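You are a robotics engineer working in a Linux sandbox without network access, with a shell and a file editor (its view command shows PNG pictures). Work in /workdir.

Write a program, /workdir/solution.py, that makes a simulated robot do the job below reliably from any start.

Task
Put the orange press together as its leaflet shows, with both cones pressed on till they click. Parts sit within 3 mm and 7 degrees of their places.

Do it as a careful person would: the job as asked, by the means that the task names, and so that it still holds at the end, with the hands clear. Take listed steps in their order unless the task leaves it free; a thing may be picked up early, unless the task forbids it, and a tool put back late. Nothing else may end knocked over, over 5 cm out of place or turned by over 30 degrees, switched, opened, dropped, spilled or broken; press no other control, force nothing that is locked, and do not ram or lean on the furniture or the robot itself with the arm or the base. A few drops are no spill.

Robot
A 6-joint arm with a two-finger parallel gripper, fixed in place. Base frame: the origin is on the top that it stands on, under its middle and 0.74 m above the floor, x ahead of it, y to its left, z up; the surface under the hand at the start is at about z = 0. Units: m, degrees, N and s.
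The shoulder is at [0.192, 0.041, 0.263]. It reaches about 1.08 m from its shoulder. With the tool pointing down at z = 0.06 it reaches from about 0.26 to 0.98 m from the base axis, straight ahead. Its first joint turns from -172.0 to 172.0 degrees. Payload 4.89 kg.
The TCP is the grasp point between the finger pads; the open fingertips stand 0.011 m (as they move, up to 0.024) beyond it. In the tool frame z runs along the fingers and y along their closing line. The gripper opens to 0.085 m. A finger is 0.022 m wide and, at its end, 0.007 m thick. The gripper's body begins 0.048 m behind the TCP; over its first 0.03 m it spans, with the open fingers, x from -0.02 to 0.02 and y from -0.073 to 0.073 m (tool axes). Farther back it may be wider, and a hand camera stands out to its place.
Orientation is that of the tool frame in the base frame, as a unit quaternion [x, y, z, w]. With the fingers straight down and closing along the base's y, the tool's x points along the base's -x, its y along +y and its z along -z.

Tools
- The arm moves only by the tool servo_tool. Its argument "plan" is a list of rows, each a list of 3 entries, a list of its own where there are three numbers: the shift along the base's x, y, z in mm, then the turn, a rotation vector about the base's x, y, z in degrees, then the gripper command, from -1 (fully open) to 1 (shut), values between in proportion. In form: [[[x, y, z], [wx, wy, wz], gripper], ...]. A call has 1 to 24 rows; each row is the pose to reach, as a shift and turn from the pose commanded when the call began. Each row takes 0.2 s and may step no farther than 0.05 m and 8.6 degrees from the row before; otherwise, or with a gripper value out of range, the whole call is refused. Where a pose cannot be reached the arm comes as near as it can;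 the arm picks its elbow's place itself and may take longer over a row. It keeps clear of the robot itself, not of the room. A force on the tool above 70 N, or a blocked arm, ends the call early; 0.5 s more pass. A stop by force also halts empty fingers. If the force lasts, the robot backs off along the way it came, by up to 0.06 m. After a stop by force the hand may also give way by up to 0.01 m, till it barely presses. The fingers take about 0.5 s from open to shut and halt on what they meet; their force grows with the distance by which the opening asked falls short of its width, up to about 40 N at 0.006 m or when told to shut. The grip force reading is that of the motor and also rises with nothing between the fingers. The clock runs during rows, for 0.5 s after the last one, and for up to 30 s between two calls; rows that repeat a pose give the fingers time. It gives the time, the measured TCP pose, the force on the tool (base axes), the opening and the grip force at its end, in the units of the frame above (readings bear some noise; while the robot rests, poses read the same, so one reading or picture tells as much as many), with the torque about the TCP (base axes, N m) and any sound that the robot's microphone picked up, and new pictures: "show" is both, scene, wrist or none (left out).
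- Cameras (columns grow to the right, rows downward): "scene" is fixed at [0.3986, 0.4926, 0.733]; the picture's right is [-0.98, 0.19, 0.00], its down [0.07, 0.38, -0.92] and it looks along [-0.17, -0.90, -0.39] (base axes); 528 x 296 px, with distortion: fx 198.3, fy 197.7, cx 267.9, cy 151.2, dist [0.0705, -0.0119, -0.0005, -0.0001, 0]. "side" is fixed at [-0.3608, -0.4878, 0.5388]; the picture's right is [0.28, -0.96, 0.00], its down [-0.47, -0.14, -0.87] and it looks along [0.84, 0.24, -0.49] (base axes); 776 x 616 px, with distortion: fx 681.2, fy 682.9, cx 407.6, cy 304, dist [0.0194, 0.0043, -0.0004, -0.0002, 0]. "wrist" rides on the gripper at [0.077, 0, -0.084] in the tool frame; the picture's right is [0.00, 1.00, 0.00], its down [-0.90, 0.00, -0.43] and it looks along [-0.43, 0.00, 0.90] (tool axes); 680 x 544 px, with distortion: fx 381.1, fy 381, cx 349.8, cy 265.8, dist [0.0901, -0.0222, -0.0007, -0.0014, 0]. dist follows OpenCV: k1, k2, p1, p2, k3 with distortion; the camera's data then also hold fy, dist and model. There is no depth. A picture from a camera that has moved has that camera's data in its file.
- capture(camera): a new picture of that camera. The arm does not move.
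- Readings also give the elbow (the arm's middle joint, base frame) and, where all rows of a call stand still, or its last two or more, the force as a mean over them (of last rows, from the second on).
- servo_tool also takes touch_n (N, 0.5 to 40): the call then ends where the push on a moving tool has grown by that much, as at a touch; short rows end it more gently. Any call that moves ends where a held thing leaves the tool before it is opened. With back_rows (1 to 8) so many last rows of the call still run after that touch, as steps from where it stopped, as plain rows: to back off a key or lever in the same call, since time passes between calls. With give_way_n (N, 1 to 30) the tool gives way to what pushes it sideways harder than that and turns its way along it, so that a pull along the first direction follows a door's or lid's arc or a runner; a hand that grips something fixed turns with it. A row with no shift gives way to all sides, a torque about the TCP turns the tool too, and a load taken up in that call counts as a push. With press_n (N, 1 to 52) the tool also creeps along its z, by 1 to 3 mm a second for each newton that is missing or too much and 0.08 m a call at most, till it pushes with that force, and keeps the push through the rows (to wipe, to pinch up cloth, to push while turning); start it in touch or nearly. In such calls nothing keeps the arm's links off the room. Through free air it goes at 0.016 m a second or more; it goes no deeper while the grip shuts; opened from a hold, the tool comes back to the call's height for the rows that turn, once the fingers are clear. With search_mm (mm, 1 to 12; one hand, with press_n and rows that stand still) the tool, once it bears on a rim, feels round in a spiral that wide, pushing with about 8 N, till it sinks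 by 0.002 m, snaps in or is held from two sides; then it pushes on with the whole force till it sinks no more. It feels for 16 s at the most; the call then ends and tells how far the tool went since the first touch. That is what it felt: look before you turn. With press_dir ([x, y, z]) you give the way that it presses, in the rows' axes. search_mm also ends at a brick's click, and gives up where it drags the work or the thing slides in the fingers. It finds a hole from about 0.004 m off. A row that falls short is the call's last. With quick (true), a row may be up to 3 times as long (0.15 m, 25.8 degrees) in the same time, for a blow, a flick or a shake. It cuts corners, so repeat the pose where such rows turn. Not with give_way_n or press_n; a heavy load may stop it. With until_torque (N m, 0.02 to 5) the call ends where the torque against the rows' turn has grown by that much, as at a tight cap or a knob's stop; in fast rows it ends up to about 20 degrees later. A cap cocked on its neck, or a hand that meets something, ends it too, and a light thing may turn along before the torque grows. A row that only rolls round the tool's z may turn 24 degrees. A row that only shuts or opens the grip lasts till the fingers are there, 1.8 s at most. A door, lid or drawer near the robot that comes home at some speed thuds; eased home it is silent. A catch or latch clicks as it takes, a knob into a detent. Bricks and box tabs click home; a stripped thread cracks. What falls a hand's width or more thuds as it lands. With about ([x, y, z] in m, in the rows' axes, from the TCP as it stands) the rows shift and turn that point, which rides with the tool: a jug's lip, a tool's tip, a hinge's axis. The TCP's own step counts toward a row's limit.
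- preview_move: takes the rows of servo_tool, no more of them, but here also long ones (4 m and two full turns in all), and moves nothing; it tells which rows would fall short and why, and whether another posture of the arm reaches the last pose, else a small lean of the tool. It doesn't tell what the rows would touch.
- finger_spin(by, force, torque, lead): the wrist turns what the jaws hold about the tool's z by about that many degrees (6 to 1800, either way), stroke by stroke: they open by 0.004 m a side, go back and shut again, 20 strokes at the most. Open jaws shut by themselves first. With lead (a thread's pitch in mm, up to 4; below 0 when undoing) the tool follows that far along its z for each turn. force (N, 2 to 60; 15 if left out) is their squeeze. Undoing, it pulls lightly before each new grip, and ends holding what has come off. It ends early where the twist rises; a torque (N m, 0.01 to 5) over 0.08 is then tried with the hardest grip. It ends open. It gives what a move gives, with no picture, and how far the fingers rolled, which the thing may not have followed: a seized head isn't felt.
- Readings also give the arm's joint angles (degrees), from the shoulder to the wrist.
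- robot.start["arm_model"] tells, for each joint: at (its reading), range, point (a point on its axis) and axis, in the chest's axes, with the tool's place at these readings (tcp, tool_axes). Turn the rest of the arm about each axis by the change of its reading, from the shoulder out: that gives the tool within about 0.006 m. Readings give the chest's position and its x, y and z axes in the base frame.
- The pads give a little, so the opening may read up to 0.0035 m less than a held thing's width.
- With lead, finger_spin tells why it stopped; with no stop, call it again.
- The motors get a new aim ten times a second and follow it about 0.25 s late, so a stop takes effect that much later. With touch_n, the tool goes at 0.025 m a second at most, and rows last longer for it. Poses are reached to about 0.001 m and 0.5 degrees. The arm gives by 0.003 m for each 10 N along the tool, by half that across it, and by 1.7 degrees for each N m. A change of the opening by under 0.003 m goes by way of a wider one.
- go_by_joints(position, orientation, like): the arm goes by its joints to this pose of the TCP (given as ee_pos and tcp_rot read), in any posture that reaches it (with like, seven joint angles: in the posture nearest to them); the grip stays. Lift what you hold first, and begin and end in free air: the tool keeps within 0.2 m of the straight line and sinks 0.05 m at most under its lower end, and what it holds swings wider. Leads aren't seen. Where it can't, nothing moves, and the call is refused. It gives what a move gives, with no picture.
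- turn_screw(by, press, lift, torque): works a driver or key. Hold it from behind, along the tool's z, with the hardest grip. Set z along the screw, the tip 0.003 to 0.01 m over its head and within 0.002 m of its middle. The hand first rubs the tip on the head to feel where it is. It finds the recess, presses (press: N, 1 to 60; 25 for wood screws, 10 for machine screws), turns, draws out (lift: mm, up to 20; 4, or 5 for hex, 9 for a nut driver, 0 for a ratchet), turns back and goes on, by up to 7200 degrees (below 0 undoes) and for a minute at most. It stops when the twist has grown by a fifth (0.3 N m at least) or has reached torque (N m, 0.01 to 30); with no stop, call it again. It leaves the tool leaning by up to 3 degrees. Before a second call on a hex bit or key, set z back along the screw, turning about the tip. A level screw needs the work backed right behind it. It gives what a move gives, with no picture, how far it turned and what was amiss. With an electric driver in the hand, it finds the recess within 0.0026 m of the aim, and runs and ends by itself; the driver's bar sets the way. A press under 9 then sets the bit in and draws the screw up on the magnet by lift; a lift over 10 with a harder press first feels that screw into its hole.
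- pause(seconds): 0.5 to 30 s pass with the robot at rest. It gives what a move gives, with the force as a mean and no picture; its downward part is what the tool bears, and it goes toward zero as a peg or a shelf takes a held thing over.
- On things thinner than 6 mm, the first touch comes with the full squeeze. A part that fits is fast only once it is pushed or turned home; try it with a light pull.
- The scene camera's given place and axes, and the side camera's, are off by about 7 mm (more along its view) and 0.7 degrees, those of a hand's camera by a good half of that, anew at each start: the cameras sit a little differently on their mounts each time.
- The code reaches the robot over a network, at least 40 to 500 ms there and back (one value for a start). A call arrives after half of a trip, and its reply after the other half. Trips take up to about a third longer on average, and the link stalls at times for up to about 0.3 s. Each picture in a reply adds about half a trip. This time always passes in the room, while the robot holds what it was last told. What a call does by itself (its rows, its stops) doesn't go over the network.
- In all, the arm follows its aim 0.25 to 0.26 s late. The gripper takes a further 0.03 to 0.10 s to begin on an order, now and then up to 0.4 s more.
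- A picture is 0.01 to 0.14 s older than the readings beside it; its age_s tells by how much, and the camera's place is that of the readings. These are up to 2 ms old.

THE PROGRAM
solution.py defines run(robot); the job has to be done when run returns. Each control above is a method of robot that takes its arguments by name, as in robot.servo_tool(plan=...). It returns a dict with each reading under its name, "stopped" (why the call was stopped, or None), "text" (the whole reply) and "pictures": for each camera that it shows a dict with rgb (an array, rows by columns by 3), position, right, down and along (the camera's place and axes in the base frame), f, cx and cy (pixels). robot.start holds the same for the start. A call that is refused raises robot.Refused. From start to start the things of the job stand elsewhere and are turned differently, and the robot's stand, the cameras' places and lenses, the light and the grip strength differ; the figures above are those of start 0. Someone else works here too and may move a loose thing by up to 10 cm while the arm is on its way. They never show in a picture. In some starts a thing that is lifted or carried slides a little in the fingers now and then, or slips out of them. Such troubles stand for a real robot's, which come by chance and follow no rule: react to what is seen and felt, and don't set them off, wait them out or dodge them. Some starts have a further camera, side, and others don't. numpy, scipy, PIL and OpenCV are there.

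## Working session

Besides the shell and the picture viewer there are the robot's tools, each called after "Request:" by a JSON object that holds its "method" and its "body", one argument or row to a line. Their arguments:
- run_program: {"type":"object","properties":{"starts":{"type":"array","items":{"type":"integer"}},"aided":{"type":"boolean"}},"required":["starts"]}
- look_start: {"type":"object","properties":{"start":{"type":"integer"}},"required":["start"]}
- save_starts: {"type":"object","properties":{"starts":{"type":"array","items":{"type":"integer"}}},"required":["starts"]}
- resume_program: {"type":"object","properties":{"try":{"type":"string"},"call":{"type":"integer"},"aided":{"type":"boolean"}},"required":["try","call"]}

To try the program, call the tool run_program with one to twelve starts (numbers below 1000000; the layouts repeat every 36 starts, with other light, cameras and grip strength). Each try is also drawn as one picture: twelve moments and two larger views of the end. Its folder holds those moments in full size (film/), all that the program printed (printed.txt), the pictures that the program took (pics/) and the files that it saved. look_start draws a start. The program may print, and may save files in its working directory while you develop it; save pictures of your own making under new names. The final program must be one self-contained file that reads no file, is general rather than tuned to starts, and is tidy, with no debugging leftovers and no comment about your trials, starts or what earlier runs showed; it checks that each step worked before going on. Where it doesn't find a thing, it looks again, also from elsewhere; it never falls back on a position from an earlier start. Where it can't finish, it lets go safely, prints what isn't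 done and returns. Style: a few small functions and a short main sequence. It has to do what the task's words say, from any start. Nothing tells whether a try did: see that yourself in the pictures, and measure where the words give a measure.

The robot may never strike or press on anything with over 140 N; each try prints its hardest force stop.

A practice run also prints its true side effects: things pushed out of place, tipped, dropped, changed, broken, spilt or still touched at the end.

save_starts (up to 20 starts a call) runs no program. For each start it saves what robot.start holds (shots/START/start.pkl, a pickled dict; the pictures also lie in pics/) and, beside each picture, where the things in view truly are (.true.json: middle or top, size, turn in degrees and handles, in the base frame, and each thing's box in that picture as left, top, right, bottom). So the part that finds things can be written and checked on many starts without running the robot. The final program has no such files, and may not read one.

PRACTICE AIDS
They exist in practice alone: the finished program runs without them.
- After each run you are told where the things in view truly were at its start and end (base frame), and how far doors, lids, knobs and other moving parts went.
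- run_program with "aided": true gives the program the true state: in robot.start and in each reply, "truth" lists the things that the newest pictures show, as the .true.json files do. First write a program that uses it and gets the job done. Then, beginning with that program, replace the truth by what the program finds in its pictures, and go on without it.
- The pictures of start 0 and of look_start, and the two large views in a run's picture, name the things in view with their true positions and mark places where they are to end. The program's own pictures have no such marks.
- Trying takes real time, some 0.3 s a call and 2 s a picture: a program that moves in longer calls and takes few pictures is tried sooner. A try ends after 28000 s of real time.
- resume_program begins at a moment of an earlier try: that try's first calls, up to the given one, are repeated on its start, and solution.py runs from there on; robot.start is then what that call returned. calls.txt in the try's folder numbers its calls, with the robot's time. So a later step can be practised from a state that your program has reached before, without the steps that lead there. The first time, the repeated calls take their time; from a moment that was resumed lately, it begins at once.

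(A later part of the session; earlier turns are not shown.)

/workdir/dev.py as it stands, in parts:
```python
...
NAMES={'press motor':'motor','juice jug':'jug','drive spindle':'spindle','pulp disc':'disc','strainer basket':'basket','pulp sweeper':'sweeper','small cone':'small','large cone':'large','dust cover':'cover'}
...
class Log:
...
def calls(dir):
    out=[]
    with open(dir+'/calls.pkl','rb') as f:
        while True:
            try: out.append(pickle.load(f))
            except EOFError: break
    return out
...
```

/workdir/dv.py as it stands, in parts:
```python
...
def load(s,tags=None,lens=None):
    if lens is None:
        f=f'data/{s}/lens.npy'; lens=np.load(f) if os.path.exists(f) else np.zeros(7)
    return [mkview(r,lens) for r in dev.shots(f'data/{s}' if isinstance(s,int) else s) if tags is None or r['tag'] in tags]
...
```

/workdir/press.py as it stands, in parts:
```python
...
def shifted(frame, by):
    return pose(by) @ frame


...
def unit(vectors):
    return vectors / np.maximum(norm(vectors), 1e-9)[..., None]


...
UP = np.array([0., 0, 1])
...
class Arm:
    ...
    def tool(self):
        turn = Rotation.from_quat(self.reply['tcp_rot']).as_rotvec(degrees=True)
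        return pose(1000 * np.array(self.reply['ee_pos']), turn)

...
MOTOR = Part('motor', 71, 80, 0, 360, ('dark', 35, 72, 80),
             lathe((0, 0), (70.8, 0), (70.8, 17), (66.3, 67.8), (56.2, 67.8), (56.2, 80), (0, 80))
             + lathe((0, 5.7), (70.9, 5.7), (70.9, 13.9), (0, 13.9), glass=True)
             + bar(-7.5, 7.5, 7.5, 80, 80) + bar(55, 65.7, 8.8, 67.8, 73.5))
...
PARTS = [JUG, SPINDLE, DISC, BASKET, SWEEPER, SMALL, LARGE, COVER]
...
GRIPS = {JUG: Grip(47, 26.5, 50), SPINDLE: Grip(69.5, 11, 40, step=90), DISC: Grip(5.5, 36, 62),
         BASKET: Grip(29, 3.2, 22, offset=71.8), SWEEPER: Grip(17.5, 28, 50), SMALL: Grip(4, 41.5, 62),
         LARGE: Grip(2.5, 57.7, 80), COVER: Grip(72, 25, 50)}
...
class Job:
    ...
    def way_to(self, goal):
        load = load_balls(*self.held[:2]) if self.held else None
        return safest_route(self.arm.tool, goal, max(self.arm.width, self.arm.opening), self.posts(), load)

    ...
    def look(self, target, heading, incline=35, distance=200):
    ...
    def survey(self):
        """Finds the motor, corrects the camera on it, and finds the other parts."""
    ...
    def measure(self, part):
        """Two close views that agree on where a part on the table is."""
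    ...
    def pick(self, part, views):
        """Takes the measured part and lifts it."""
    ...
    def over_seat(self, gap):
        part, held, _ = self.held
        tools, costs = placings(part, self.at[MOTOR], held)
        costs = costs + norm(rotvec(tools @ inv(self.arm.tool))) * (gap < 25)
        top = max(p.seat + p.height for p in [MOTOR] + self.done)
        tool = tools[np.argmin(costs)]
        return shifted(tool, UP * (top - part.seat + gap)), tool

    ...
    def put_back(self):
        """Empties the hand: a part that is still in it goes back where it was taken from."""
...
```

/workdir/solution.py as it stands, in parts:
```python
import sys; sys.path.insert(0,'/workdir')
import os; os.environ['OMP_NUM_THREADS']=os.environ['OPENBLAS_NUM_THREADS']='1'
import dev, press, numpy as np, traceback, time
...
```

```bash
cd /workdir; cat > slips.py <<'E'
import sys,glob,dev,numpy as np
np.set_printoptions(suppress=True,precision=1,linewidth=200)
for d in sys.argv[1:]:
    C=dev.calls(d+'/log'); 
    for i,(n,name,k,r,tag) in enumerate(C):
        if r.get('stopped') and 'left the tool' in r['stopped']:
            j=i
            while not (C[j][3].get('width') and C[j-1][3].get('width') and C[j-1][3]['width']-C[j][3]['width']>0.012 and C[j][1]=='servo_tool' and len(C[j][2]['plan'])==1 and j<i): j-=1
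            g=C[j][3]
            print(d,n,tag,'t since grip',round(r['time']-g['time'],1),'at',1000*np.array(r['ee_pos']),'grip at',1000*np.array(g['ee_pos']),'w',r['width'],r.get('heard'),[c[3].get('heard') for c in C[i+1:i+3]], r['stopped'][:20])
E
python3 slips.py runs/016_start{1,15,17}; for s in 1 15 17 21; do echo "#### $s"; grep -B7 -A9 Trying runs/016_start$s/out.txt | cut -c1-150; done | sed 's/np.float64//g' | head -150
```

```text
runs/016_start1 53 jug t since grip 5.8 at [ 700.7 -242.2  195.7] grip at [ 790.2 -148.2   76.7] w 0.0 thud [None, None] stopped in row 12: t
runs/016_start1 168 basket t since grip 5.0 at [ 408.7 -499.   233. ] grip at [ 407.7 -500.2   60.6] w 0.0002 None [None, None] stopped in row 8: th
runs/016_start15 141 basket t since grip 5.5 at [ 421.5 -488.8  243.6] grip at [ 422.1 -489.6   62.2] w 0.0 None [None, None] stopped in row 8: th
runs/016_start15 160 basket t since grip 4.0 at [ 352.9 -517.1   84.8] grip at [ 353.8 -516.1   60. ] w 0.0 None [None, None] stopped in row 1: th
runs/016_start15 243 small cone t since grip 4.3 at [ 311.7 -263.6   82.7] grip at [ 312.2 -263.4   36.9] w 0.0 None [None, None] stopped in row 3: th
runs/016_start17 162 basket t since grip 3.2 at [ 347.3 -444.4   88.1] grip at [ 347.3 -443.6   62.8] w 0.0 None [None, None] stopped in row 1: th
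#### 1
   spot jug [ 790. -151.    4.] [ 790.7 -156.     6.4] 5.6 0.51
  measured [ 790.7 -156.2    6.2] 5.6 -179.3 [(0.51), (0.47)]
   grasp 165 0 room 74.3 cost 0.2
  hover 0.45
  refit [0.1 0.1 0. ] 5.5
  at grasp [0.6 0.9 0.1] None
  width 26.599999999999998
Trying again: the arm stopped on its way: stopped in row 12: the held thing left the tool; the commanded pose is now the measured one.
   spot jug [ 766. -231.    4.] [ 764.7 -229.4    7.6] 0.2 0.44
  measured [ 764.5 -229.6    8. ] 0.1 173.5 [(0.5), (0.48)]
   grasp 165 0 room 78.3 cost 0.2
  hover 0.48
  refit [-0.2 -0.1  0.3] 0.1
  at grasp [0.2 0.2 0.9] None
  width 27.099999999999998
   in hand [-0.1  0.  -0. ] [-0.2  0.2  0. ] 0.39
   in hand [-0.1  0.1 -0. ] [-0.2  0.2  0. ] 0.39
--
   spot basket [ 345. -531.    4.] [ 345.1 -531.4    5. ] 4.6 0.54
  measured [ 345.2 -531.3    5. ] 4.7 -0.0 [(0.54), (0.56)]
   grasp 300.0 0.0 room 57.9 cost 0.1
  hover 0.49
  refit [-0.1 -0.1  0.1] 4.7
  at grasp [-0.8  0.2  0.3] None
  width 4.2
Trying again: the arm stopped on its way: stopped in row 8: the held thing left the tool; the commanded pose is now the measured one.
   spot basket [ 391. -485.    4.] [ 389.3 -486.1    7. ] 2.8 0.38
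  measured [ 389.2 -486.1    7.5] 0.5 -0.0 [(0.32), (0.58)]
   grasp 300.0 0.0 room 58.0 cost 0.0
  hover 0.4
  refit [ 0.1 -0.   0.2] 0.3
  at grasp [-1.1 -0.5 -0.5] None
  width 4.4
   in hand [-0.1 -0.2 -0.2] [-0.   0.4  0.2] 0.2
   in hand [-1.5 -0.2  3.8] [ 2.9 -0.4  1.4] 0.48
#### 15
   spot basket [ 358. -519.    4.] [ 357.7 -518.6    5.9] 5.4 0.59
  measured [ 357.8 -518.6    6. ] 5.5 -0.0 [(0.56), (0.6)]
   grasp 300.0 0.0 room 59.3 cost 0.1
  hover 0.47
  refit [-0.1 -0.1  0.1] 5.6
  at grasp [-1.3  1.3  0.3] None
  width 4.4
Trying again: the arm stopped on its way: stopped in row 8: the held thing left the tool; the commanded pose is now the measured one.
   spot basket [ 419. -482.    4.] [ 416.7 -480.4    6.3] 1.8 0.41
  measured [ 416.3 -480.5    7.6] 0.5 -0.0 [(0.39), (0.62)]
   grasp 300.0 0.0 room 57.8 cost 0.1
  hover 0.5
  refit [0.2 0.1 0.1] 0.4
  at grasp [-0.  -0.   0.3] None
  width 4.0
Trying again: the arm stopped on its way: stopped in row 1: the held thing left the tool; the commanded pose is now the measured one.
   spot basket [ 411. -486.    4.] [ 412.5 -483.6    8. ] 0.2 0.59
  measured [ 412.6 -483.6    8. ] 0.2 -0.0 [(0.59), (0.59)]
   grasp 300.0 0.0 room 58.9 cost 0.1
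  hover 0.48
  refit [0.1 0.1 0.1] 0.1
  at grasp [0.6 0.5 0.5] None
  width 4.5
   in hand [ 0.2 -0.6  0. ] [ 0.1  0.3 -0.7] 0.48
   in hand [ 0.6 -0.5  0.9] [-0.2 -0.3 -0.5] 0.52
--
   spot small cone [ 310. -263.    4.] [ 309.5 -264.     7.8] 0.4 0.61
  measured [ 309.9 -263.3    8.7] 0.3 -0.0 [(0.6), (0.48)]
   grasp 345 -10 room 18.1 cost 7.1
  hover 0.48
  refit [ 0.2 -0.   0.1] 0.3
  at grasp [-0.3  0.6  0.3] None
  width 42.0
Trying again: the arm stopped on its way: stopped in row 3: the held thing left the tool; the commanded pose is now the measured one.
   spot small cone [ 305. -268.    4.] [ 306.6 -267.1    6.5] 1.1 0.62
  measured [ 306.6 -266.4    7.9] 0.3 -0.0 [(0.61), (0.56)]
   grasp 345 -10 room 17.3 cost 8.5
  hover 0.54
  refit [0.1 0.1 0.2] 0.3
  at grasp [-0.  -0.6  0.9] None
  width 42.0
   in hand [-0.1 -0.4 -0.7] [-0.1 -0.  -0. ] 0.56
   in hand [ 1.  -0.4 -2.1] [-0.2 -5.   0. ] 0.59
#### 17
  press [-0.4 -0.3  0. ] -0.3 0.52
  check [-0.9  1.6 -0.2] 1.1 3.6 0.43
== pulp disc 214.9
   spot pulp disc [ 870. -391.    4.] [ 870.7 -392.3    8.1] 0.1 0.55
  measured [ 870.8 -392.4    8. ] 0.1 29.9 [(0.55), (0.54)]
   grasp 300 0 room 40.1 cost 0.2
  hover 0.06
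Trying again: the pulp disc has moved.
   spot pulp disc [ 861. -332.    4.] [ 865.2 -335.4    8.2] 0.1 0.6
  measured [ 865.3 -335.5    8.2] 0.0 -0.1 [(0.61), (0.54)]
   grasp 330 0 room 40.4 cost 0.1
  hover 0.46
  refit [ 0.2 -0.1  0.1] 0.0
  at grasp [-0.7 -0.6  0.9] None
  width 35.4
   in hand [-0.7  0.3 -0.1] [-0.2 -0.1 -0.2] 0.53
   in hand [-0.7  0.3 -0.1] [-0.2 -0.1 -0.2] 0.53
--
   spot basket [ 286. -473.    4.] [ 286.2 -473.9    6.1] 5.7 0.59
  measured [ 286.3 -473.9    6.2] 5.6 -0.0 [(0.57), (0.62)]
   grasp 300.0 0.0 room 59.7 cost 0.0
  hover 0.43
  refit [-0.1 -0.1  0.1] 5.7
  at grasp [ 0.4 -0.7  0.5] None
  width 4.3
Trying again: the arm stopped on its way: stopped in row 1: the held thing left the tool; the commanded pose is now the measured one.
   spot basket [ 291. -470.    4.] [ 288.5 -471.8    6. ] 5.8 0.62
  measured [ 288.6 -472.     6.3] 5.8 -0.0 [(0.59), (0.6)]
   grasp 300.0 0.0 room 59.8 cost 0.0
  hover 0.41
  refit [-0.  -0.2  0.1] 5.8
  at grasp [ 0.3  0.3 -0. ] None
  width 4.3
   in hand [-0.   0.6  0.6] [-0.5 -0.4  0. ] 0.51
   in hand [0.1 0.6 0.8] [-0.5 -0.4 -0.1] 0.5
#### 21
  press [-0.2 -0.7  0. ] 0.0 0.43
  check [-0.1  0.2 -0.7] 0.3 -0.2 0.47
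== small cone 531.0
   spot small cone [  73. -398.    4.] [  73.5 -402.9   -0.2] 0.6 0.57
  measured [  73.7 -402.6    0.1] 0.2 -0.0 [(0.57), (0.52)]
   grasp 270 0 room 29.9 cost 0.0
  hover 0.02
Trying again: the small cone has moved.
   spot small cone [  44. -343.    4.] [  41.1 -343.7   -0.9] 0.8 0.53
  measured [  41.1 -343.7   -0.9] 0.8 0.0 [(0.53), (0.53)]
   grasp 270 0 room 20.6 cost 5.6
  hover 0.47
  refit [ 0.4 -0.1  0.5] 0.7
  at grasp [ 0.4 -0.2  0.5] None
  width 41.4
   in hand [ 0.3 -0.4 -0.7] [ 0.2 -0.9 -0. ] 0.5
   in hand [ 0.6 -0.5  0.6] [-0.4 -4.8 -0. ] 0.51
```

```bash
cd /workdir; cat > brief.py <<'E'
import sys,re
for d in sys.argv[1:]:
    print('##',d)
    line=''
    for l in open(d+'/out.txt'):
        l=re.sub(r'np.float64','',l.strip()); l=re.sub(r'\s+',' ',l).replace('[ ','[').replace(' ]',']')
        if l.startswith('=='): print(line); line=l[3:8]+':'
        elif l.startswith('in hand'): line+=' H'+l[7:]
        elif l.startswith('Trying'): line+=' !!'+('SLIP' if 'left the tool' in l else l[14:])
        elif l.startswith(('lowered','pressed')): line+=' '+l[0].upper()+re.sub(r'(\.\d)\d+',r'\1',l[7:])
        elif l.startswith('check'): line+=' C'+l[5:]
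        elif l.startswith(('Stopped','Trace')): line+=' '+l
    print(line)
E
python3 brief.py runs/016_start{1,15,17,21}
```

```text
## runs/016_start1

jug 6: !!SLIP H [-0.1 0. -0.] [-0.2 0.2 0.] 0.39 H [-0.1 0.1 -0.] [-0.2 0.2 0.] 0.39 L [-0.6 0.3 0.4] True 27.0 C [0.4 -0.1 0.3] 0.1 0.2 0.49
spind: H [-0.3 -0.1 -0.2] [-0.2 -0.4 0.1] 0.34 H [-0.4 -0.1 -0.2] [-0.3 -0.3 0.2] 0.34 L [0.7 -0.4 0.2] True 10.5 C [0.7 0.7 0.1] 0.4 0.8 0.47
pulp : H [0.1 0.2 -0.3] [-0.1 0. 0.] 0.48 H [0.1 0.2 -0.4] [-0.1 0. 0.] 0.48 L [0.2 -0.8 0.7] True 35.5 C [-0.6 0.7 0.] 0.1 -0.1 0.44
baske: !!SLIP H [-0.1 -0.2 -0.2] [-0. 0.4 0.2] 0.2 H [-1.5 -0.2 3.8] [2.9 -0.4 1.4] 0.48 L [0.2 -0.2 -0.5] True 3.0 C [-0.2 0.5 0.4] 0.1 0.0 0.56
sweep: H [0. -0. -0.3] [0. -0.2 -0.1] 0.55 H [0.1 -0. -0.4] [0. -0.2 -0.1] 0.55 L [0.7 0.1 -0.1] True 28.1 C [-0.4 -0.3 -0.5] 0.1 0.0 0.44
small: H [0.3 -0. -0.2] [-0.5 0.4 0.] 0.51 H [0.5 -0.3 0.1] [-0. -8. -0.] 0.48 L [0.9 -0.5 -0.2] True snap 41.5 C [-0.3 -0.4 0.2] 0.5 -0.0 0.61
large: H [0.3 0.1 -0.6] [-0. 1.1 -0.] 0.5 H [0.4 0.1 -0.7] [0.1 1.5 -0.] 0.51 L [-0.1 -0.3 0.7] True snap 57.7 C [0. 0.1 0.1] 0.1 0.0 0.5
cover: H [0.1 0. -0.6] [-0.2 -0.1 -0.] 0.45 H [0.2 0. -0.6] [-0.2 -0.1 0.] 0.45 L [0.5 0. 0.9] True 25.7 C [-0.5 -0.2 -0.2] 0.1 0.0 0.49
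## runs/016_start15

jug 8: H [-0.4 -0.4 -0.3] [-0.2 0.1 -0.] 0.5 H [-0.4 -0.4 -0.3] [-0.2 0.1 -0.] 0.5 L [0.4 -0.7 0.7] True 26.8 C [-0. 0.5 0.3] 0.1 0.1 0.49
spind: H [-0.4 -0.1 -0.2] [-0.8 -0.4 -0.1] 0.44 H [-0.3 -0.2 -0.4] [-1. -0.5 -0.2] 0.45 L [-0. 0.2 0.6] True 10.7 C [0.3 -0.7 -0.1] 0.8 2.7 0.42
pulp : H [-0.8 -0.4 -0.4] [0.2 -0.1 -0.1] 0.52 H [-0.8 -0.4 -0.4] [0.2 -0.1 -0.1] 0.52 L [1. 0.2 0.7] True 35.5 C [-0.6 -0.9 0.5] 0.1 -0.1 0.46
baske: !!SLIP !!SLIP H [0.2 -0.6 0.] [0.1 0.3 -0.7] 0.48 H [0.6 -0.5 0.9] [-0.2 -0.3 -0.5] 0.52 L [0.3 0.5 -0.7] True 4.5 C [0. -0.2 0.4] 0.1 0.0 0.56
sweep: H [-0.2 -0.4 -0.5] [0. -0.4 -0.] 0.56 H [-0.2 -0.4 -0.6] [-0. -0.5 -0.] 0.56 L [0.4 -0.1 0.2] True 28.0 C [-0.5 0. -0.7] 0.1 -0.0 0.48
small: !!SLIP H [-0.1 -0.4 -0.7] [-0.1 -0. -0.] 0.56 H [1. -0.4 -2.1] [-0.2 -5. 0.] 0.59 L [-0.1 -0.5 0.2] True snap 42.0 C [0.4 -0.2 -0.2] 0.5 -0.0 0.6
large: H [-0.5 -0.4 -0.7] [0.8 0.2 0.] 0.55 H [-0.5 -0.5 -0.9] [1.2 0. 0.] 0.55 L [0.7 1.3 -0.4] True snap 58.1 C [0.2 -1.4 -0.2] 1.0 -0.0 0.52
cover: H [0.3 -0.3 -0.] [0.4 -0.2 -0.] 0.41 H [0.3 -0.4 -0.1] [0.3 -0.2 -0.] 0.41 L [0.7 0.1 -0.1] True 25.3 C [-0.2 -0.3 -0.] 0.1 -0.0 0.49
## runs/016_start17

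jug 7: H [0.7 0.4 -0.4] [-0. 0.2 -0.2] 0.53 H [0.9 0.6 -0.4] [0.2 -0. -0.1] 0.56 L [-0.7 0.2 0.8] True 26.9 C [0.8 -0.1 0.2] 0.0 -0.2 0.52
spind: H [-0.1 0.2 -0.1] [-1.4 -0.3 -0.1] 0.39 H [0.1 0.5 -0.4] [-1.2 -0.4 -0.] 0.4 L [-0.2 0.6 2.1] True 11.0 C [-0.9 1.6 -0.2] 1.1 3.6 0.43
pulp : !!the pulp disc has moved. H [-0.7 0.3 -0.1] [-0.2 -0.1 -0.2] 0.53 H [-0.7 0.3 -0.1] [-0.2 -0.1 -0.2] 0.53 L [0.8 0.4 0.6] True 35.4 C [-0.4 -0.8 0.1] 0.0 -0.5 0.47
baske: !!SLIP H [-0. 0.6 0.6] [-0.5 -0.4 0.] 0.51 H [0.1 0.6 0.8] [-0.5 -0.4 -0.1] 0.5 L [-0.6 -0.2 -0.4] True 4.3 C [0.7 -0.5 0.4] 0.1 0.0 0.58
sweep: H [0. 0.5 -0.5] [-0.2 -0.1 -0.] 0.58 H [0.1 0.5 -0.6] [-0.1 -0.1 -0.] 0.58 L [0.4 -0.1 0.3] True 28.2 C [0.1 0. -0.3] 0.1 -0.1 0.49
small: H [-0.1 0.3 -0.4] [-0.3 0.3 -0.] 0.49 H [-0.7 0.3 3.6] [-0.1 -9.2 -0.] 0.43 L [0.7 0. -0.2] True snap 41.4 C [0.3 -0.1 -0.1] 0.4 -0.0 0.61
large: H [-0.1 0.5 -0.5] [0.2 -0.4 -0.] 0.54 H [-0.3 0.6 -0.7] [-0. -1.3 -0.] 0.53 L [-0.4 0.3 0.6] True snap 57.6 C [-0.6 -0.3 -0.4] 0.7 0.0 0.52
cover: H [0. 0.3 -0.2] [0.2 -0.2 0.] 0.42 H [0. 0.4 -0.3] [0.2 -0.2 0.] 0.42 L [-0.4 -0.6 0.4] True 25.4 C [0.6 0.2 -0.1] 0.1 0.0 0.54
## runs/016_start21

jug 1: H [-0.4 0.1 -0.1] [-0.1 -1.2 -0.] 0.35 H [-1.3 0.2 -0.4] [-0. -0.1 -0.] 0.46 L [0.2 0.9 0.8] True 26.8 C [-0.9 -0.2 0.1] 0.1 0.1 0.5
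spind: H [-0.1 -0.2 -0.1] [0.6 -0.1 0.1] 0.39 H [-0.1 -0.6 -0.1] [0.2 -0.1 0.] 0.41 L [-0.4 -0.1 0.1] True 10.9 C [-0.4 0. -0.2] 0.2 0.7 0.43
pulp : H [-0.2 -0.5 0.] [-0.1 -0.2 -0.1] 0.51 H [-0.2 -0.5 0.] [-0.1 -0.2 -0.1] 0.51 L [-0.2 1.1 0.6] True 35.6 C [-0.6 -0. 0.] 0.1 -0.2 0.43
baske: H [-0.1 -0.8 0.7] [0.3 -0.4 0.7] 0.49 H [-0.3 -0.8 1.] [0.5 -0.4 0.6] 0.49 L [0.2 -0. -0.4] True 3.2 C [1. -0. 0.] 0.3 -0.0 0.56
sweep: H [-0.1 -0.7 -0.1] [0.3 -0.4 -0.1] 0.53 H [-0.3 -0.8 0.] [0.5 -0.6 0.1] 0.53 L [0.4 -0.4 -0.2] True 28.2 C [-0.1 0.2 -0.7] 0.3 -0.2 0.47
small: !!the small cone has moved. H [0.3 -0.4 -0.7] [0.2 -0.9 -0.] 0.5 H [0.6 -0.5 0.6] [-0.4 -4.8 -0.] 0.51 L [-0.5 -0.2 -0.3] True snap 41.4 C [-0.4 -0.3 0.1] 0.6 0.0 0.59
large: H [-0.9 -0.4 -1.] [0.9 0.2 -0.] 0.55 H [-0.7 -0.5 -1.5] [1.6 0.2 -0.] 0.56 L [1.5 0.6 0.1] True snap 58.7 C [0.3 -0.6 0.4] 0.2 -0.0 0.53
cover: H [0.1 0.1 -0.2] [0.2 -0.1 0.] 0.18 H [-1.4 -0.4 1.2] [0. -6.3 0.] 0.38 L [0.8 0.9 -1.7] True 25.3 C [-1.1 -0.5 -0.2] 0.1 0.0 0.48
```

```bash
cd /workdir; for d in runs/016_start{1,6,8,15,17,19,21}; do echo "$d: $(grep 'press seen' $d/out.txt | awk '{printf "%s/%s ",$3,$4}')"; done;  for d in runs/016_start{1,6,8,15,17,19,21}; do echo "$d: $(grep ' check' $d/out.txt | sed 's/  check//; s/  */ /g' | tr '\n' '|')"; done
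```

```text
runs/016_start1: 0.47/0.45 0.48/0.47 0.35/0.43 0.27/0.31 0.36/0.39 0.36/0.41 0.35/0.38 0.38/0.39 
runs/016_start6: 0.7/0.69 0.42/0.46 0.31/0.42 0.29/0.34 0.36/0.37 0.37/0.35 0.39/0.39 0.31/0.33 
runs/016_start8: 0.66/0.67 0.42/0.45 0.51/0.52 0.28/0.32 0.39/0.4 0.41/0.43 0.32/0.36 0.37/0.36 
runs/016_start15: 0.68/0.68 0.5/0.48 0.48/0.51 0.25/0.32 0.47/0.47 0.46/0.43 0.46/0.44 0.32/0.37 
runs/016_start17: 0.73/0.71 0.45/0.48 0.46/0.52 0.34/0.36 0.38/0.43 0.43/0.45 0.37/0.44 0.37/0.34 
runs/016_start19: 0.63/0.58 0.44/0.51 0.42/0.49 0.34/0.33 0.36/0.44 0.37/0.4 0.42/0.44 0.37/0.39 
runs/016_start21: 0.69/0.69 0.42/0.44 0.48/0.49 0.32/0.34 0.35/0.42 0.34/0.35 0.39/0.38 0.33/0.37 
runs/016_start1:  [ 0.4 -0.1 0.3] 0.1 0.2 0.49| [0.7 0.7 0.1] 0.4 0.8 0.47| [-0.6 0.7 0. ] 0.1 -0.1 0.44| [-0.2 0.5 0.4] 0.1 0.0 0.56| [-0.4 -0.3 -0.5] 0.1 0.0 0.44| [-0.3 -0.4 0.2] 0.5 -0.0 0.61| [0. 0.1 0.1] 0.1 0.0 0.5| [-0.5 -0.2 -0.2] 0.1 0.0 0.49|
runs/016_start6:  [-0.5 0.8 0. ] 0.0 -0.1 0.5| [ 1.1 0.7 -0.3] 0.8 3.7 0.44| [ 0.1 1.4 -0. ] 0.1 0.1 0.46| [0.8 1.2 0.3] 0.2 0.0 0.57| [ 0.6 0.3 -0.5] 0.2 -0.1 0.46| [ 0.1 0.3 -0.1] 1.0 0.0 0.57| [ 0.6 0.5 -0.1] 0.5 -0.0 0.48| [ 0.5 0.5 -0.2] 0.1 0.0 0.51|
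runs/016_start8:  [-1. -0.1 -0.1] 0.1 -0.1 0.5| [ 0.3 0.2 -0.4] 0.4 0.3 0.45| [-0.7 -0. -0. ] 0.2 0.0 0.5| [-0.2 0.6 0.1] 0.4 0.0 0.6| [ 0.2 0.1 -0.7] 0.3 0.1 0.47| [ 0.5 0.6 -0.5] 0.9 0.0 0.56| [ 0.4 -0.1 -0. ] 0.2 0.0 0.52| [-0.4 0.2 -0.3] 0.1 -0.0 0.54|
runs/016_start15:  [-0. 0.5 0.3] 0.1 0.1 0.49| [ 0.3 -0.7 -0.1] 0.8 2.7 0.42| [-0.6 -0.9 0.5] 0.1 -0.1 0.46| [ 0. -0.2 0.4] 0.1 0.0 0.56| [-0.5 0. -0.7] 0.1 -0.0 0.48| [ 0.4 -0.2 -0.2] 0.5 -0.0 0.6| [ 0.2 -1.4 -0.2] 1.0 -0.0 0.52| [-0.2 -0.3 -0. ] 0.1 -0.0 0.49|
runs/016_start17:  [ 0.8 -0.1 0.2] 0.0 -0.2 0.52| [-0.9 1.6 -0.2] 1.1 3.6 0.43| [-0.4 -0.8 0.1] 0.0 -0.5 0.47| [ 0.7 -0.5 0.4] 0.1 0.0 0.58| [ 0.1 0. -0.3] 0.1 -0.1 0.49| [ 0.3 -0.1 -0.1] 0.4 -0.0 0.61| [-0.6 -0.3 -0.4] 0.7 0.0 0.52| [ 0.6 0.2 -0.1] 0.1 0.0 0.54|
runs/016_start19:  [-0. 0.7 0. ] 0.1 -0.1 0.51| [-0.3 1.5 -0.1] 0.8 2.9 0.44| [0.3 0.3 0.3] 0.1 -0.1 0.46| [0.7 0.7 0.3] 0.1 -0.0 0.59| [ 0.4 0.1 -0.2] 0.2 -0.3 0.41| [-0.2 0.2 -0.5] 0.9 0.0 0.57| [ 0.5 0.5 -0.1] 0.4 0.0 0.5| [ 0.9 0.3 -0.2] 0.2 -0.0 0.51|
runs/016_start21:  [-0.9 -0.2 0.1] 0.1 0.1 0.5| [-0.4 0. -0.2] 0.2 0.7 0.43| [-0.6 -0. 0. ] 0.1 -0.2 0.43| [ 1. -0. 0.] 0.3 -0.0 0.56| [-0.1 0.2 -0.7] 0.3 -0.2 0.47| [-0.4 -0.3 0.1] 0.6 0.0 0.59| [ 0.3 -0.6 0.4] 0.2 -0.0 0.53| [-1.1 -0.5 -0.2] 0.1 0.0 0.48|
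```

```bash
cd /workdir; cat > tr.py <<'E'
import sys,dev,numpy as np
np.set_printoptions(suppress=True,precision=1,linewidth=200)
C=dev.calls(sys.argv[1]+'/log')
for n,name,k,r,tag in C[int(sys.argv[2]):int(sys.argv[3])]:
    if name=='preview_move' or 'ee_pos' not in r: continue
    p=k.get('plan',[[[0,0,0],[0,0,0],0]])
    print(n,tag,len(p),np.array(p[-1][0]),round(p[-1][2],2),{a:b for a,b in k.items() if a!='plan'},'t',r['time'],1000*np.array(r['ee_pos']),'F',np.array(r['wrist_force']),'M',r['moment'],'w',round(1000*r['width'],1),r['gripper_force'],r.get('heard') or '',(r['stopped'] or '')[:45])
E
sed -i 's/^    C=/    C=/' tr.py; python3 - <<'E'
import re
s=open('/workdir/tr.py').read().replace('C=dev.calls','C=dev.calls')
E
python3 tr.py runs/016_start15 137 143; echo; python3 tr.py runs/016_start15 156 162;echo; python3 tr.py runs/016_start15 175 183; echo;  python3 tr.py runs/016_start17 158 164; echo; python3 tr.py runs/016_start1 164 170; for s in 1 6 8 15 17 19 21; do python3 - <<E
import dev
C=dev.calls('runs/016_start$s/log'); print($s,max(c[3].get('gripper_force',0) for c in C))
E
done
```

```text
137 basket 1 [ 1.8 -1.9  0.6] 0.48 {} t 347.7 [ 420.1 -491.8   92.9] F [-0.1  0.4  0. ] M [0.01, 0.02, 0.0] w 22.3 0.1  
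138 basket 13 [  0.2   2.7 -30.4] 0.48 {'touch_n': 6} t 351.6 [ 422.1 -489.6   62.1] F [ 0.  -0.2 -0.6] M [0.01, 0.01, 0.03] w 22.3 0.0  
139 basket 1 [0. 0. 0.] 1.0 {} t 353.4 [ 422.1 -489.6   62.2] F [-0.3 -1.2 -0.2] M [0.01, 0.01, -0.01] w 4.4 38.9  
140 basket 5 [ 0.  0. 25.] 1.0 {} t 355.7 [ 421.8 -489.    88.3] F [ 0.1  0.  -0.3] M [0.03, -0.08, -0.01] w 4.4 39.7  
141 basket 20 [136.  230.2 156.5] 1.0 {} t 358.9 [ 421.5 -488.8  243.6] F [ 0.8 -0.4  0.4] M [0.02, -0.04, -0.01] w 0.0 29.7  stopped in row 8: the held thing left the too
142 basket 1 [0. 0. 0.] 0.48 {} t 360.6 [ 420.9 -489.2  243. ] F [ 0.  -0.3  0.2] M [0.01, -0.02, -0.02] w 22.0 0.1  

156 basket 1 [-0.6 -0.6 -0.3] 0.48 {} t 389.3 [ 354.1 -515.6   90.5] F [0.5 0.1 0.5] M [0.03, 0.0, 0.01] w 21.9 0.0  
157 basket 13 [ -0.3  -0.5 -30.3] 0.48 {'touch_n': 6} t 393.2 [ 353.8 -516.1   59.9] F [-0.1  0.1 -0.2] M [-0.01, 0.01, 0.0] w 21.9 0.1  
158 basket 1 [0. 0. 0.] 1.0 {} t 394.9 [ 353.8 -516.1   60. ] F [ 0.7  0.2 -0.2] M [-0.02, -0.01, -0.02] w 4.0 37.9  
159 basket 5 [ 0.  0. 25.] 1.0 {} t 397.2 [ 352.8 -517.1   85. ] F [-0.3  0.1  0. ] M [0.01, 0.03, 0.01] w 0.0 33.5  
160 basket 16 [138.7 132.2 159.8] 1.0 {} t 398.9 [ 352.9 -517.1   84.8] F [-0.3  0.1 -1. ] M [0.0, 0.01, -0.01] w 0.0 33.6  stopped in row 1: the held thing left the too
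161 basket 1 [0. 0. 0.] 0.48 {} t 400.6 [ 352.8 -517.    84.8] F [0.4 0.4 0.2] M [0.01, 0.03, 0.0] w 22.0 0.0  

175 basket 1 [ 0.3  0.7 -0.2] 0.48 {} t 428.8 [ 350.  -520.1   91.2] F [-0.1 -0.7  0. ] M [0.0, 0.04, 0.0] w 22.4 0.0  
176 basket 13 [  0.4   0.6 -30.2] 0.48 {'touch_n': 6} t 432.7 [ 350.5 -518.7   60.5] F [-0.4  0.  -0.5] M [0.0, 0.0, -0.01] w 22.4 0.1  
177 basket 1 [0. 0. 0.] 1.0 {} t 434.5 [ 350.5 -518.8   60.7] F [0.7 0.1 0.4] M [0.02, -0.01, -0.03] w 4.5 39.2  
178 basket 5 [ 0.  0. 25.] 1.0 {} t 436.7 [ 351.  -518.1   86.1] F [-0.6 -0.4 -1.2] M [-0.05, 0.06, -0.02] w 4.5 39.3  
179 basket 16 [140.  133.5 158.6] 1.0 {} t 441.4 [ 491.1 -384.9  242.6] F [ 0.2  0.7 -0.7] M [-0.06, 0.05, 0.04] w 4.5 39.2  
180 basket 2 [0. 0. 0.] 1.0 {'show': 'wrist'} t 443.2 [ 490.9 -385.1  242.8] F [ 0.1  0.8 -0.6] M [-0.04, 0.02, 0.0] w 4.5 38.6  
181 basket 1 [  1.    0.5 -17.2] 1.0 {} t 446.0 [ 492.  -385.2  226.6] F [ 0.   0.1 -1.4] M [-0.05, 0.06, 0.01] w 4.5 38.4  
182 basket 1 [-0.1  0.6 -1. ] 1.0 {} t 447.5 [ 491.8 -384.5  226.5] F [-0.7  0.3 -0.6] M [-0.06, 0.04, 0.01] w 4.5 38.9  

158 basket 1 [-0.3 -0.8  0.1] 0.48 {} t 322.8 [ 347.6 -446.5   92.8] F [-0.7  0.6  0.3] M [0.0, -0.04, -0.02] w 21.6 0.0  
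159 basket 12 [  0.3   3.  -29.7] 0.48 {'touch_n': 6} t 326.1 [ 347.1 -443.4   62.6] F [-0.4 -0.1  0.1] M [0.0, -0.01, -0.01] w 21.6 0.0  
160 basket 1 [0. 0. 0.] 1.0 {} t 327.4 [ 347.3 -443.6   62.8] F [-0.4  0.4  0. ] M [0.0, 0.0, 0.04] w 4.3 25.3  
161 basket 5 [ 0.  0. 25.] 1.0 {} t 329.3 [ 347.2 -444.4   88.1] F [-0.2 -0.9  0.5] M [-0.04, 0.0, 0.0] w 0.0 22.6  
162 basket 20 [221.9 170.6 156.6] 1.0 {} t 330.6 [ 347.3 -444.4   88.1] F [0.1 0.2 0.2] M [-0.02, 0.0, 0.03] w 0.0 22.7  stopped in row 1: the held thing left the too
163 basket 1 [0. 0. 0.] 0.48 {} t 331.9 [ 347.3 -444.4   88.1] F [ 0.2 -0.6  0.1] M [-0.03, 0.01, 0.0] w 21.9 0.0  

164 basket 1 [-0.3  0.6 -0.2] 0.48 {} t 349.2 [ 407.3 -502.    91.2] F [-0.3 -0.2  0.3] M [0.0, -0.01, -0.02] w 21.9 0.1  
165 basket 13 [ -0.2   2.2 -30.3] 0.48 {'touch_n': 6} t 352.8 [ 407.7 -500.3   60.6] F [-0.4 -0.4 -0.1] M [0.02, -0.03, 0.0] w 21.9 0.1  
166 basket 1 [0. 0. 0.] 1.0 {} t 354.3 [ 407.7 -500.2   60.6] F [-0.6  0.2 -0.4] M [-0.03, -0.02, -0.01] w 4.2 35.9  
167 basket 5 [ 0.  0. 25.] 1.0 {} t 356.3 [ 408.  -498.6   86.5] F [-0.2  1.  -1.1] M [-0.01, -0.07, 0.02] w 4.2 36.1  
168 basket 20 [157.7 221.3 158.2] 1.0 {} t 359.3 [ 408.7 -499.   233. ] F [-0.1 -0.1  0.9] M [-0.07, -0.02, 0.0] w 0.2 30.2  stopped in row 8: the held thing left the too
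169 basket 1 [0. 0. 0.] 0.48 {} t 360.8 [ 408.2 -498.8  232. ] F [ 0.1 -0.4  0.7] M [0.05, -0.01, 0.01] w 22.0 0.1  
1 39.5
6 32.4
8 42.6
15 42.4
17 28.6
19 22.5
21 44.3
```

```bash
cd /workdir; python3 - <<'E'
import json,glob
for t in json.load(open('shots/0/pics/000_side.true.json'))['things']: print(t)
E
cat > droprun.py <<'E'
import sys; sys.path.insert(0,'/workdir')
import os; os.environ['OMP_NUM_THREADS']=os.environ['OPENBLAS_NUM_THREADS']='1'
import dev, numpy as np, traceback, time
from press import *
def body(robot):
    job=Job(robot); job.survey(); arm=job.arm
    np.save('log/lens.npy',job.lens)
    rng=np.random.default_rng(int(abs(robot.start['wrist_force'][0]*1000)+time.time())%100000)
    for part in PARTS[::-1]:
        robot.tag=part.name
        try:
            job.pick(part,job.measure(part))
        except Failed as e: print('fail',e); job.put_back(); continue
        top=max(p.seat+p.height for p in [MOTOR]+PARTS[:PARTS.index(part)])
        goal=shifted(job.over_seat(0)[1],UP*(top-part.seat+28))
        path=job.way_to(shifted(arm.tool,UP*(goal[2,3]-arm.tool[2,3]))); k=len(path)
        away=unit((goal-arm.tool)[:3,3]*(1,1,0))
        path=list(path[:rng.integers(k//2,k+1)]); 
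        path+= [shifted(path[-1],away*25*i*(rng.random()<2)) for i in (1,2,3)]
        rows=arm.rows(path); arm.opening=GRIPS[part].width+8; g=arm.rows(path)[0][2]
        for r in rows[-2:]: r[2]=g
        arm.reply=robot.servo_tool(plan=rows); spot_=(arm.tool@job.held[1])[:3,3]; job.held=None
        robot.tag='drop '+part.name
        target=spot_*(1,1,0)+20*UP
        job.look(target,-30,25,330); 
        key=[k for k,v in dev.NAMES.items() if v==part.name.split()[0] or v==part.name.split()[-1]][0]
        job.look(target,30,25,330)
        t=[t for t in arm.reply['truth'] if t['name']==key]
        print('DROP',part.name,spot_.round(),t)
        if t:
            c=1000*np.array(t[0]['centre']); job.holder=job.holder+[(c[0],c[1],part.radius+10,c[2]+part.radius)]
            job.look(c,-40); job.look(c,40)
def run(robot):
    so=sys.stdout; sys.stdout=open('out.txt','w',buffering=1); np.set_printoptions(suppress=True,linewidth=200); t=time.time()
    try: body(dev.Log(robot))
    except Exception: traceback.print_exc(file=sys.stdout); print(traceback.format_exc().splitlines()[-1],file=so)
    print('real',round(time.time()-t),'cpu',round(time.process_time()))
E
cp droprun.py solution.py
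```

```text
{'name': 'press motor', 'centre': [0.53, -0.334, 0.04], 'size': [0.142, 0.142, 0.08], 'yaw': 180.0, 'tilt': 0, 'foot_top_z': [0.0, 0.08], 'box': [428, 255, 521, 341]}
{'name': 'juice jug', 'centre': [0.752, -0.166, 0.042], 'size': [0.176, 0.14, 0.072], 'yaw': 76.0, 'tilt': 8, 'foot_top_z': [-0.008, 0.091], 'box': [367, 196, 454, 260]}
{'name': 'drive spindle', 'centre': [0.375, -0.249, 0.056], 'size': [0.017, 0.017, 0.096], 'yaw': 180.0, 'tilt': 0, 'foot_top_z': [0.008, 0.104], 'box': [384, 299, 398, 350]}
{'name': 'pulp disc', 'centre': [0.873, -0.407, 0.019], 'size': [0.114, 0.114, 0.021], 'yaw': -179.0, 'tilt': 0, 'foot_top_z': [0.008, 0.029], 'box': [515, 218, 577, 244]}
{'name': 'strainer basket', 'centre': [0.337, -0.455, 0.027], 'size': [0.145, 0.145, 0.039], 'yaw': 155.0, 'tilt': 0, 'foot_top_z': [0.008, 0.047], 'box': [481, 344, 604, 433]}
{'name': 'pulp sweeper', 'centre': [0.701, -0.375, 0.021], 'size': [0.104, 0.104, 0.026], 'yaw': 68.0, 'tilt': 0, 'foot_top_z': [0.008, 0.034], 'box': [490, 250, 545, 277]}
{'name': 'dust cover', 'centre': [0.195, -0.264, 0.053], 'size': [0.136, 0.136, 0.089], 'yaw': 180.0, 'tilt': 0, 'foot_top_z': [0.008, 0.097], 'box': [295, 375, 418, 491]}
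{'name': 'small cone', 'centre': [0.122, -0.504, 0.025], 'size': [0.057, 0.057, 0.041], 'yaw': 80.0, 'tilt': 9, 'foot_top_z': [0.0, 0.049], 'box': [532, 510, 592, 570]}
{'name': 'large cone', 'centre': [1.056, -0.326, 0.026], 'size': [0.057, 0.057, 0.051], 'yaw': -35.0, 'tilt': 0, 'foot_top_z': [0.0, 0.051], 'box': [503, 176, 531, 204]}
{'name': 'parts board', 'centre': [0.275, -0.334, 0.016], 'size': [0.32, 0.29, 0.032], 'yaw': 180.0, 'tilt': 0, 'foot_top_z': [0.0, 0.032], 'box': [273, 334, 562, 543]}
```

Request:
{"method": "run_program", "body": {
  "starts": [7,10,11,12],
  "aided": true
}}

```text
start 7: the program ran to its end; ended at 556 s after 265 calls; force stops 0; side effects: press cover was dropped, not set down; press basket was dropped, not set down; press jug was dropped, not set down; picture: runs/017_start7/film.png
truly, at the start (base frame, m): press motor middle [0.483, -0.274, 0.04], turned 4.0 degrees; juice jug middle [0.69, -0.17, 0.043], turned -144.0 degrees; drive spindle middle [0.315, -0.269, 0.056], turned -179.0 degrees; pulp disc middle [0.905, -0.386, 0.017], turned 92.0 degrees; strainer basket middle [0.334, -0.537, 0.024], turned 4.0 degrees; pulp sweeper middle [0.66, -0.419, 0.021], turned -160.0 degrees; dust cover middle [0.136, -0.288, 0.053], turned -179.0 degrees; small cone middle [0.265, -0.414, 0.029], turned 91.0 degrees; large cone middle [0.853, -0.228, 0.034], turned -180.0 degrees; parts board middle [0.217, -0.356, 0.016], turned -179.0 degrees
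truly, at the end (base frame, m): press motor middle [0.483, -0.274, 0.04], turned 4.0 degrees; juice jug middle [0.657, -0.189, 0.044], turned -139.0 degrees; drive spindle middle [0.362, -0.27, 0.056], turned -176.0 degrees; pulp disc middle [0.853, -0.371, 0.019], turned 93.0 degrees; strainer basket middle [0.437, -0.448, 0.023], turned 6.0 degrees; pulp sweeper middle [0.63, -0.393, 0.021], turned -160.0 degrees; dust cover middle [0.171, -0.288, 0.053], turned -175.0 degrees; small cone middle [0.303, -0.39, 0.029], turned 92.0 degrees; large cone middle [0.811, -0.233, 0.034], turned 179.0 degrees; parts board middle [0.735, -0.334, 0.004], turned 180.0 degrees; orange press leaflet middle [0.73, -0.575, 0.133], turned 180.0 degrees

start 10: the program ran to its end; ended at 405 s after 247 calls; force stops 0; side effects: press basket was dropped, not set down; press jug was dropped, not set down; press cover was dropped, not set down; picture: runs/017_start10/film.png
truly, at the start (base frame, m): press motor middle [0.527, -0.253, 0.04], turned 178.0 degrees; juice jug middle [0.727, -0.264, 0.044], turned -180.0 degrees; drive spindle middle [0.36, -0.224, 0.056], turned -176.0 degrees; pulp disc middle [0.9, -0.395, 0.019], turned 101.0 degrees; strainer basket middle [0.447, -0.55, 0.019], turned 73.0 degrees; pulp sweeper middle [0.623, -0.409, 0.019], turned 94.0 degrees; dust cover middle [0.258, -0.273, 0.053], turned -177.0 degrees; small cone middle [0.255, -0.457, 0.029], turned 109.0 degrees; large cone middle [0.87, -0.219, 0.034], turned -45.0 degrees; parts board middle [0.267, -0.316, 0.016], turned -176.0 degrees
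truly, at the end (base frame, m): press motor middle [0.527, -0.253, 0.04], turned 178.0 degrees; juice jug middle [0.687, -0.265, 0.044], turned 176.0 degrees; drive spindle middle [0.362, -0.224, 0.056], turned -175.0 degrees; pulp disc middle [0.857, -0.378, 0.019], turned 101.0 degrees; strainer basket middle [0.464, -0.503, 0.019], turned 72.0 degrees; pulp sweeper middle [0.612, -0.372, 0.019], turned 95.0 degrees; dust cover middle [0.296, -0.278, 0.064], turned -179.0 degrees; small cone middle [0.287, -0.431, 0.029], turned 113.0 degrees; large cone middle [0.833, -0.222, 0.034], turned -43.0 degrees; parts board middle [0.785, -0.334, 0.004], turned 180.0 degrees; orange press leaflet middle [0.78, -0.575, 0.133], turned 180.0 degrees; parts board middle [0.267, -0.316, 0.016], turned -176.0 degrees

start 11: the program ran to its end; ended at 460 s after 249 calls; force stops 0; side effects: press jug was dropped, not set down; press basket was dropped, not set down; press cover was dropped, not set down; picture: runs/017_start11/film.png
truly, at the start (base frame, m): press motor middle [0.53, -0.334, 0.04], turned 180.0 degrees; juice jug middle [0.724, -0.263, 0.044], turned 179.0 degrees; drive spindle middle [0.367, -0.26, 0.056], turned -179.0 degrees; pulp disc middle [0.868, -0.417, 0.019], turned 179.0 degrees; strainer basket middle [0.344, -0.411, 0.027], turned -179.0 degrees; pulp sweeper middle [0.703, -0.418, 0.021], turned -162.0 degrees; dust cover middle [0.261, -0.187, 0.051], turned 177.0 degrees; small cone middle [0.202, -0.42, 0.029], turned -144.0 degrees; large cone middle [0.912, -0.182, 0.032], turned -44.0 degrees; parts board middle [0.268, -0.346, 0.016], turned -179.0 degrees
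truly, at the end (base frame, m): press motor middle [0.53, -0.334, 0.04], turned 180.0 degrees; juice jug middle [0.673, -0.274, 0.044], turned -177.0 degrees; drive spindle middle [0.367, -0.26, 0.056], turned -179.0 degrees; pulp disc middle [0.807, -0.398, 0.019], turned 178.0 degrees; strainer basket middle [0.386, -0.396, 0.027], turned 180.0 degrees; pulp sweeper middle [0.663, -0.395, 0.021], turned -162.0 degrees; dust cover middle [0.3, -0.21, 0.053], turned 177.0 degrees; small cone middle [0.236, -0.411, 0.029], turned -140.0 degrees; large cone middle [1.007, -0.295, 0.026], turned 55.0 degrees; parts board middle [0.78, -0.335, 0.004], turned 179.0 degrees; orange press leaflet middle [0.769, -0.576, 0.133], turned 179.0 degrees; parts board middle [0.268, -0.346, 0.016], turned -179.0 degrees

start 12: the program ran to its end; ended at 501 s after 266 calls; force stops 0; side effects: none; picture: runs/017_start12/film.png
truly, at the start (base frame, m): press motor middle [0.53, -0.334, 0.04], turned 180.0 degrees; juice jug middle [0.742, -0.155, 0.041], turned 130.0 degrees; drive spindle middle [0.379, -0.275, 0.056], turned 177.0 degrees; pulp disc middle [0.93, -0.37, 0.019], turned -103.0 degrees; strainer basket middle [0.346, -0.425, 0.027], turned 177.0 degrees; pulp sweeper middle [0.73, -0.395, 0.021], turned 114.0 degrees; dust cover middle [0.199, -0.281, 0.053], turned 177.0 degrees; small cone middle [0.144, -0.511, 0.026], turned -64.0 degrees; large cone middle [0.571, -0.15, 0.026], turned 17.0 degrees
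truly, at the end (base frame, m): press motor middle [0.53, -0.334, 0.04], turned 180.0 degrees; juice jug middle [0.731, -0.171, 0.042], turned 122.0 degrees; drive spindle middle [0.423, -0.29, 0.056], turned 178.0 degrees; pulp disc middle [0.896, -0.367, 0.019], turned -103.0 degrees; strainer basket middle [0.378, -0.411, 0.027], turned 176.0 degrees; pulp sweeper middle [0.701, -0.391, 0.021], turned 120.0 degrees; dust cover middle [0.266, -0.295, 0.053], turned 176.0 degrees; small cone middle [0.182, -0.502, 0.028], turned -55.0 degrees; large cone middle [0.55, -0.204, 0.026], turned 15.0 degrees; parts board middle [0.785, -0.334, 0.004], turned -180.0 degrees; orange press leaflet middle [0.78, -0.575, 0.133], turned 180.0 degrees
```

```bash
cd /workdir; for d in runs/017*; do echo $d; grep -E "DROP|fail|Error" $d/out.txt | sed -E "s/'name': '[a-z ]*', //; s/'size': \[[^]]*\], //; s/, 'box.*//" | cut -c1-170; done; cat sheet.py
```

```text
runs/017_start10
DROP cover [ 332. -267.  210.] [{'centre': [0.296, -0.278, 0.064], 'yaw': -179.0, 'tilt': 11, 'foot_top_z': [0.003, 0.125]}]
DROP large cone [ 795. -227.  128.] [{'centre': [0.833, -0.222, 0.034], 'yaw': -43.0, 'tilt': 0, 'foot_top_z': [0.008, 0.059]}]
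DROP small cone [ 314. -412.  102.] [{'centre': [0.287, -0.431, 0.029], 'yaw': 113.0, 'tilt': 0, 'foot_top_z': [0.008, 0.049]}]
DROP sweeper [ 586. -345.  168.] [{'centre': [0.612, -0.372, 0.019], 'yaw': 95.0, 'tilt': 6, 'foot_top_z': [0.0, 0.037]}]
DROP basket [ 466. -478.  145.] [{'centre': [0.464, -0.503, 0.019], 'yaw': 72.0, 'tilt': 0, 'foot_top_z': [0.0, 0.039]}]
DROP pulp disc [ 829. -369.  190.] [{'centre': [0.857, -0.378, 0.019], 'yaw': 101.0, 'tilt': 0, 'foot_top_z': [0.008, 0.029]}]
fail the spindle is out of reach
DROP jug [ 671. -261.  207.] [{'centre': [0.687, -0.265, 0.044], 'yaw': 176.0, 'tilt': 0, 'foot_top_z': [0.008, 0.08]}]
runs/017_start11
DROP cover [ 326. -229.  166.] [{'centre': [0.3, -0.21, 0.053], 'yaw': 177.0, 'tilt': 0, 'foot_top_z': [0.008, 0.097]}]
DROP large cone [ 842. -216.  150.] [{'centre': [1.007, -0.295, 0.026], 'yaw': 55.0, 'tilt': 0, 'foot_top_z': [0.0, 0.051]}]
DROP small cone [ 275. -402.  146.] [{'centre': [0.236, -0.411, 0.029], 'yaw': -140.0, 'tilt': 0, 'foot_top_z': [0.008, 0.049]}]
DROP sweeper [ 635. -385.  169.] [{'centre': [0.663, -0.395, 0.021], 'yaw': -162.0, 'tilt': 0, 'foot_top_z': [0.008, 0.034]}]
DROP basket [ 414. -382.  169.] [{'centre': [0.386, -0.396, 0.027], 'yaw': 180.0, 'tilt': 0, 'foot_top_z': [0.008, 0.047]}]
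DROP pulp disc [ 781. -392.  169.] [{'centre': [0.807, -0.398, 0.019], 'yaw': 178.0, 'tilt': 0, 'foot_top_z': [0.008, 0.029]}]
fail the spindle is out of reach
DROP jug [ 671. -288.  130.] [{'centre': [0.673, -0.274, 0.044], 'yaw': -177.0, 'tilt': 0, 'foot_top_z': [0.008, 0.08]}]
runs/017_start12
DROP cover [ 270. -293.  183.] [{'centre': [0.267, -0.295, 0.053], 'yaw': 176.0, 'tilt': 0, 'foot_top_z': [0.008, 0.097]}]
DROP large cone [ 553. -224.  219.] [{'centre': [0.55, -0.204, 0.026], 'yaw': 15.0, 'tilt': 0, 'foot_top_z': [0.0, 0.051]}]
DROP small cone [ 212. -476.  195.] [{'centre': [0.182, -0.502, 0.027], 'yaw': -55.0, 'tilt': 15, 'foot_top_z': [-0.003, 0.058]}]
DROP sweeper [ 657. -374.  101.] [{'centre': [0.701, -0.391, 0.021], 'yaw': 120.0, 'tilt': 0, 'foot_top_z': [0.008, 0.034]}]
DROP basket [ 413. -393.  293.] [{'centre': [0.378, -0.411, 0.027], 'yaw': 176.0, 'tilt': 0, 'foot_top_z': [0.008, 0.047]}]
DROP pulp disc [ 851. -363.  150.] [{'centre': [0.896, -0.367, 0.019], 'yaw': -103.0, 'tilt': 0, 'foot_top_z': [0.008, 0.029]}]
DROP spindle [ 446. -301.  203.] [{'centre': [0.423, -0.29, 0.056], 'yaw': 178.0, 'tilt': 0, 'foot_top_z': [0.008, 0.104]}]
DROP jug [ 693. -219.  107.] [{'centre': [0.731, -0.171, 0.042], 'yaw': 122.0, 'tilt': 7, 'foot_top_z': [-0.008, 0.092]}]
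runs/017_start7
DROP cover [ 208. -284.  218.] [{'centre': [0.171, -0.288, 0.053], 'yaw': -175.0, 'tilt': 0, 'foot_top_z': [0.008, 0.097]}]
DROP large cone [ 780. -236.  150.] [{'centre': [0.811, -0.233, 0.034], 'yaw': 179.0, 'tilt': 0, 'foot_top_z': [0.008, 0.059]}]
DROP small cone [ 327. -372.  169.] [{'centre': [0.303, -0.39, 0.029], 'yaw': 92.0, 'tilt': 0, 'foot_top_z': [0.008, 0.049]}]
DROP sweeper [ 603. -372.  168.] [{'centre': [0.63, -0.393, 0.021], 'yaw': -160.0, 'tilt': 0, 'foot_top_z': [0.008, 0.034]}]
DROP basket [ 369. -471.  189.] [{'centre': [0.437, -0.448, 0.023], 'yaw': 6.0, 'tilt': 4, 'foot_top_z': [-0.001, 0.048]}]
DROP pulp disc [ 819. -361.  124.] [{'centre': [0.853, -0.371, 0.019], 'yaw': 93.0, 'tilt': 0, 'foot_top_z': [0.008, 0.029]}]
DROP spindle [ 395. -271.  121.] [{'centre': [0.362, -0.27, 0.056], 'yaw': -176.0, 'tilt': 0, 'foot_top_z': [0.008, 0.104]}]
DROP jug [ 641. -195.  207.] [{'centre': [0.657, -0.189, 0.044], 'yaw': -139.0, 'tilt': 6, 'foot_top_z': [-0.004, 0.092]}]
import cv2,numpy as np,pickle,sys
def sheet(ims,cols,w,out):
    ims=[cv2.resize(i,(w,int(w*i.shape[0]/i.shape[1])),interpolation=cv2.INTER_AREA) for i in ims]
    h=max(i.shape[0] for i in ims)
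    rows=(len(ims)+cols-1)//cols
    S=np.zeros((rows*h,cols*w,3),np.uint8)
    for k,i in enumerate(ims): S[(k//cols)*h:(k//cols)*h+i.shape[0],(k%cols)*w:(k%cols+1)*w]=i
    cv2.imwrite(out,S)
if __name__=='__main__':
    for c,ss,cols,w,o in [('side',[2,6,9,14,20,23,27,29,35],3,600,'s_side.png'),('wrist',[2,6,9,14,20,23,27,29,35],3,560,'s_wrist.png')]:
        ims=[]
        for s in ss:
            i=cv2.imread(f'shots/{s}/pics/000_{c}.png'); cv2.putText(i,str(s),(10,30),0,1,(0,0,255),2); ims.append(i)
        sheet(ims,cols,w,o)
```

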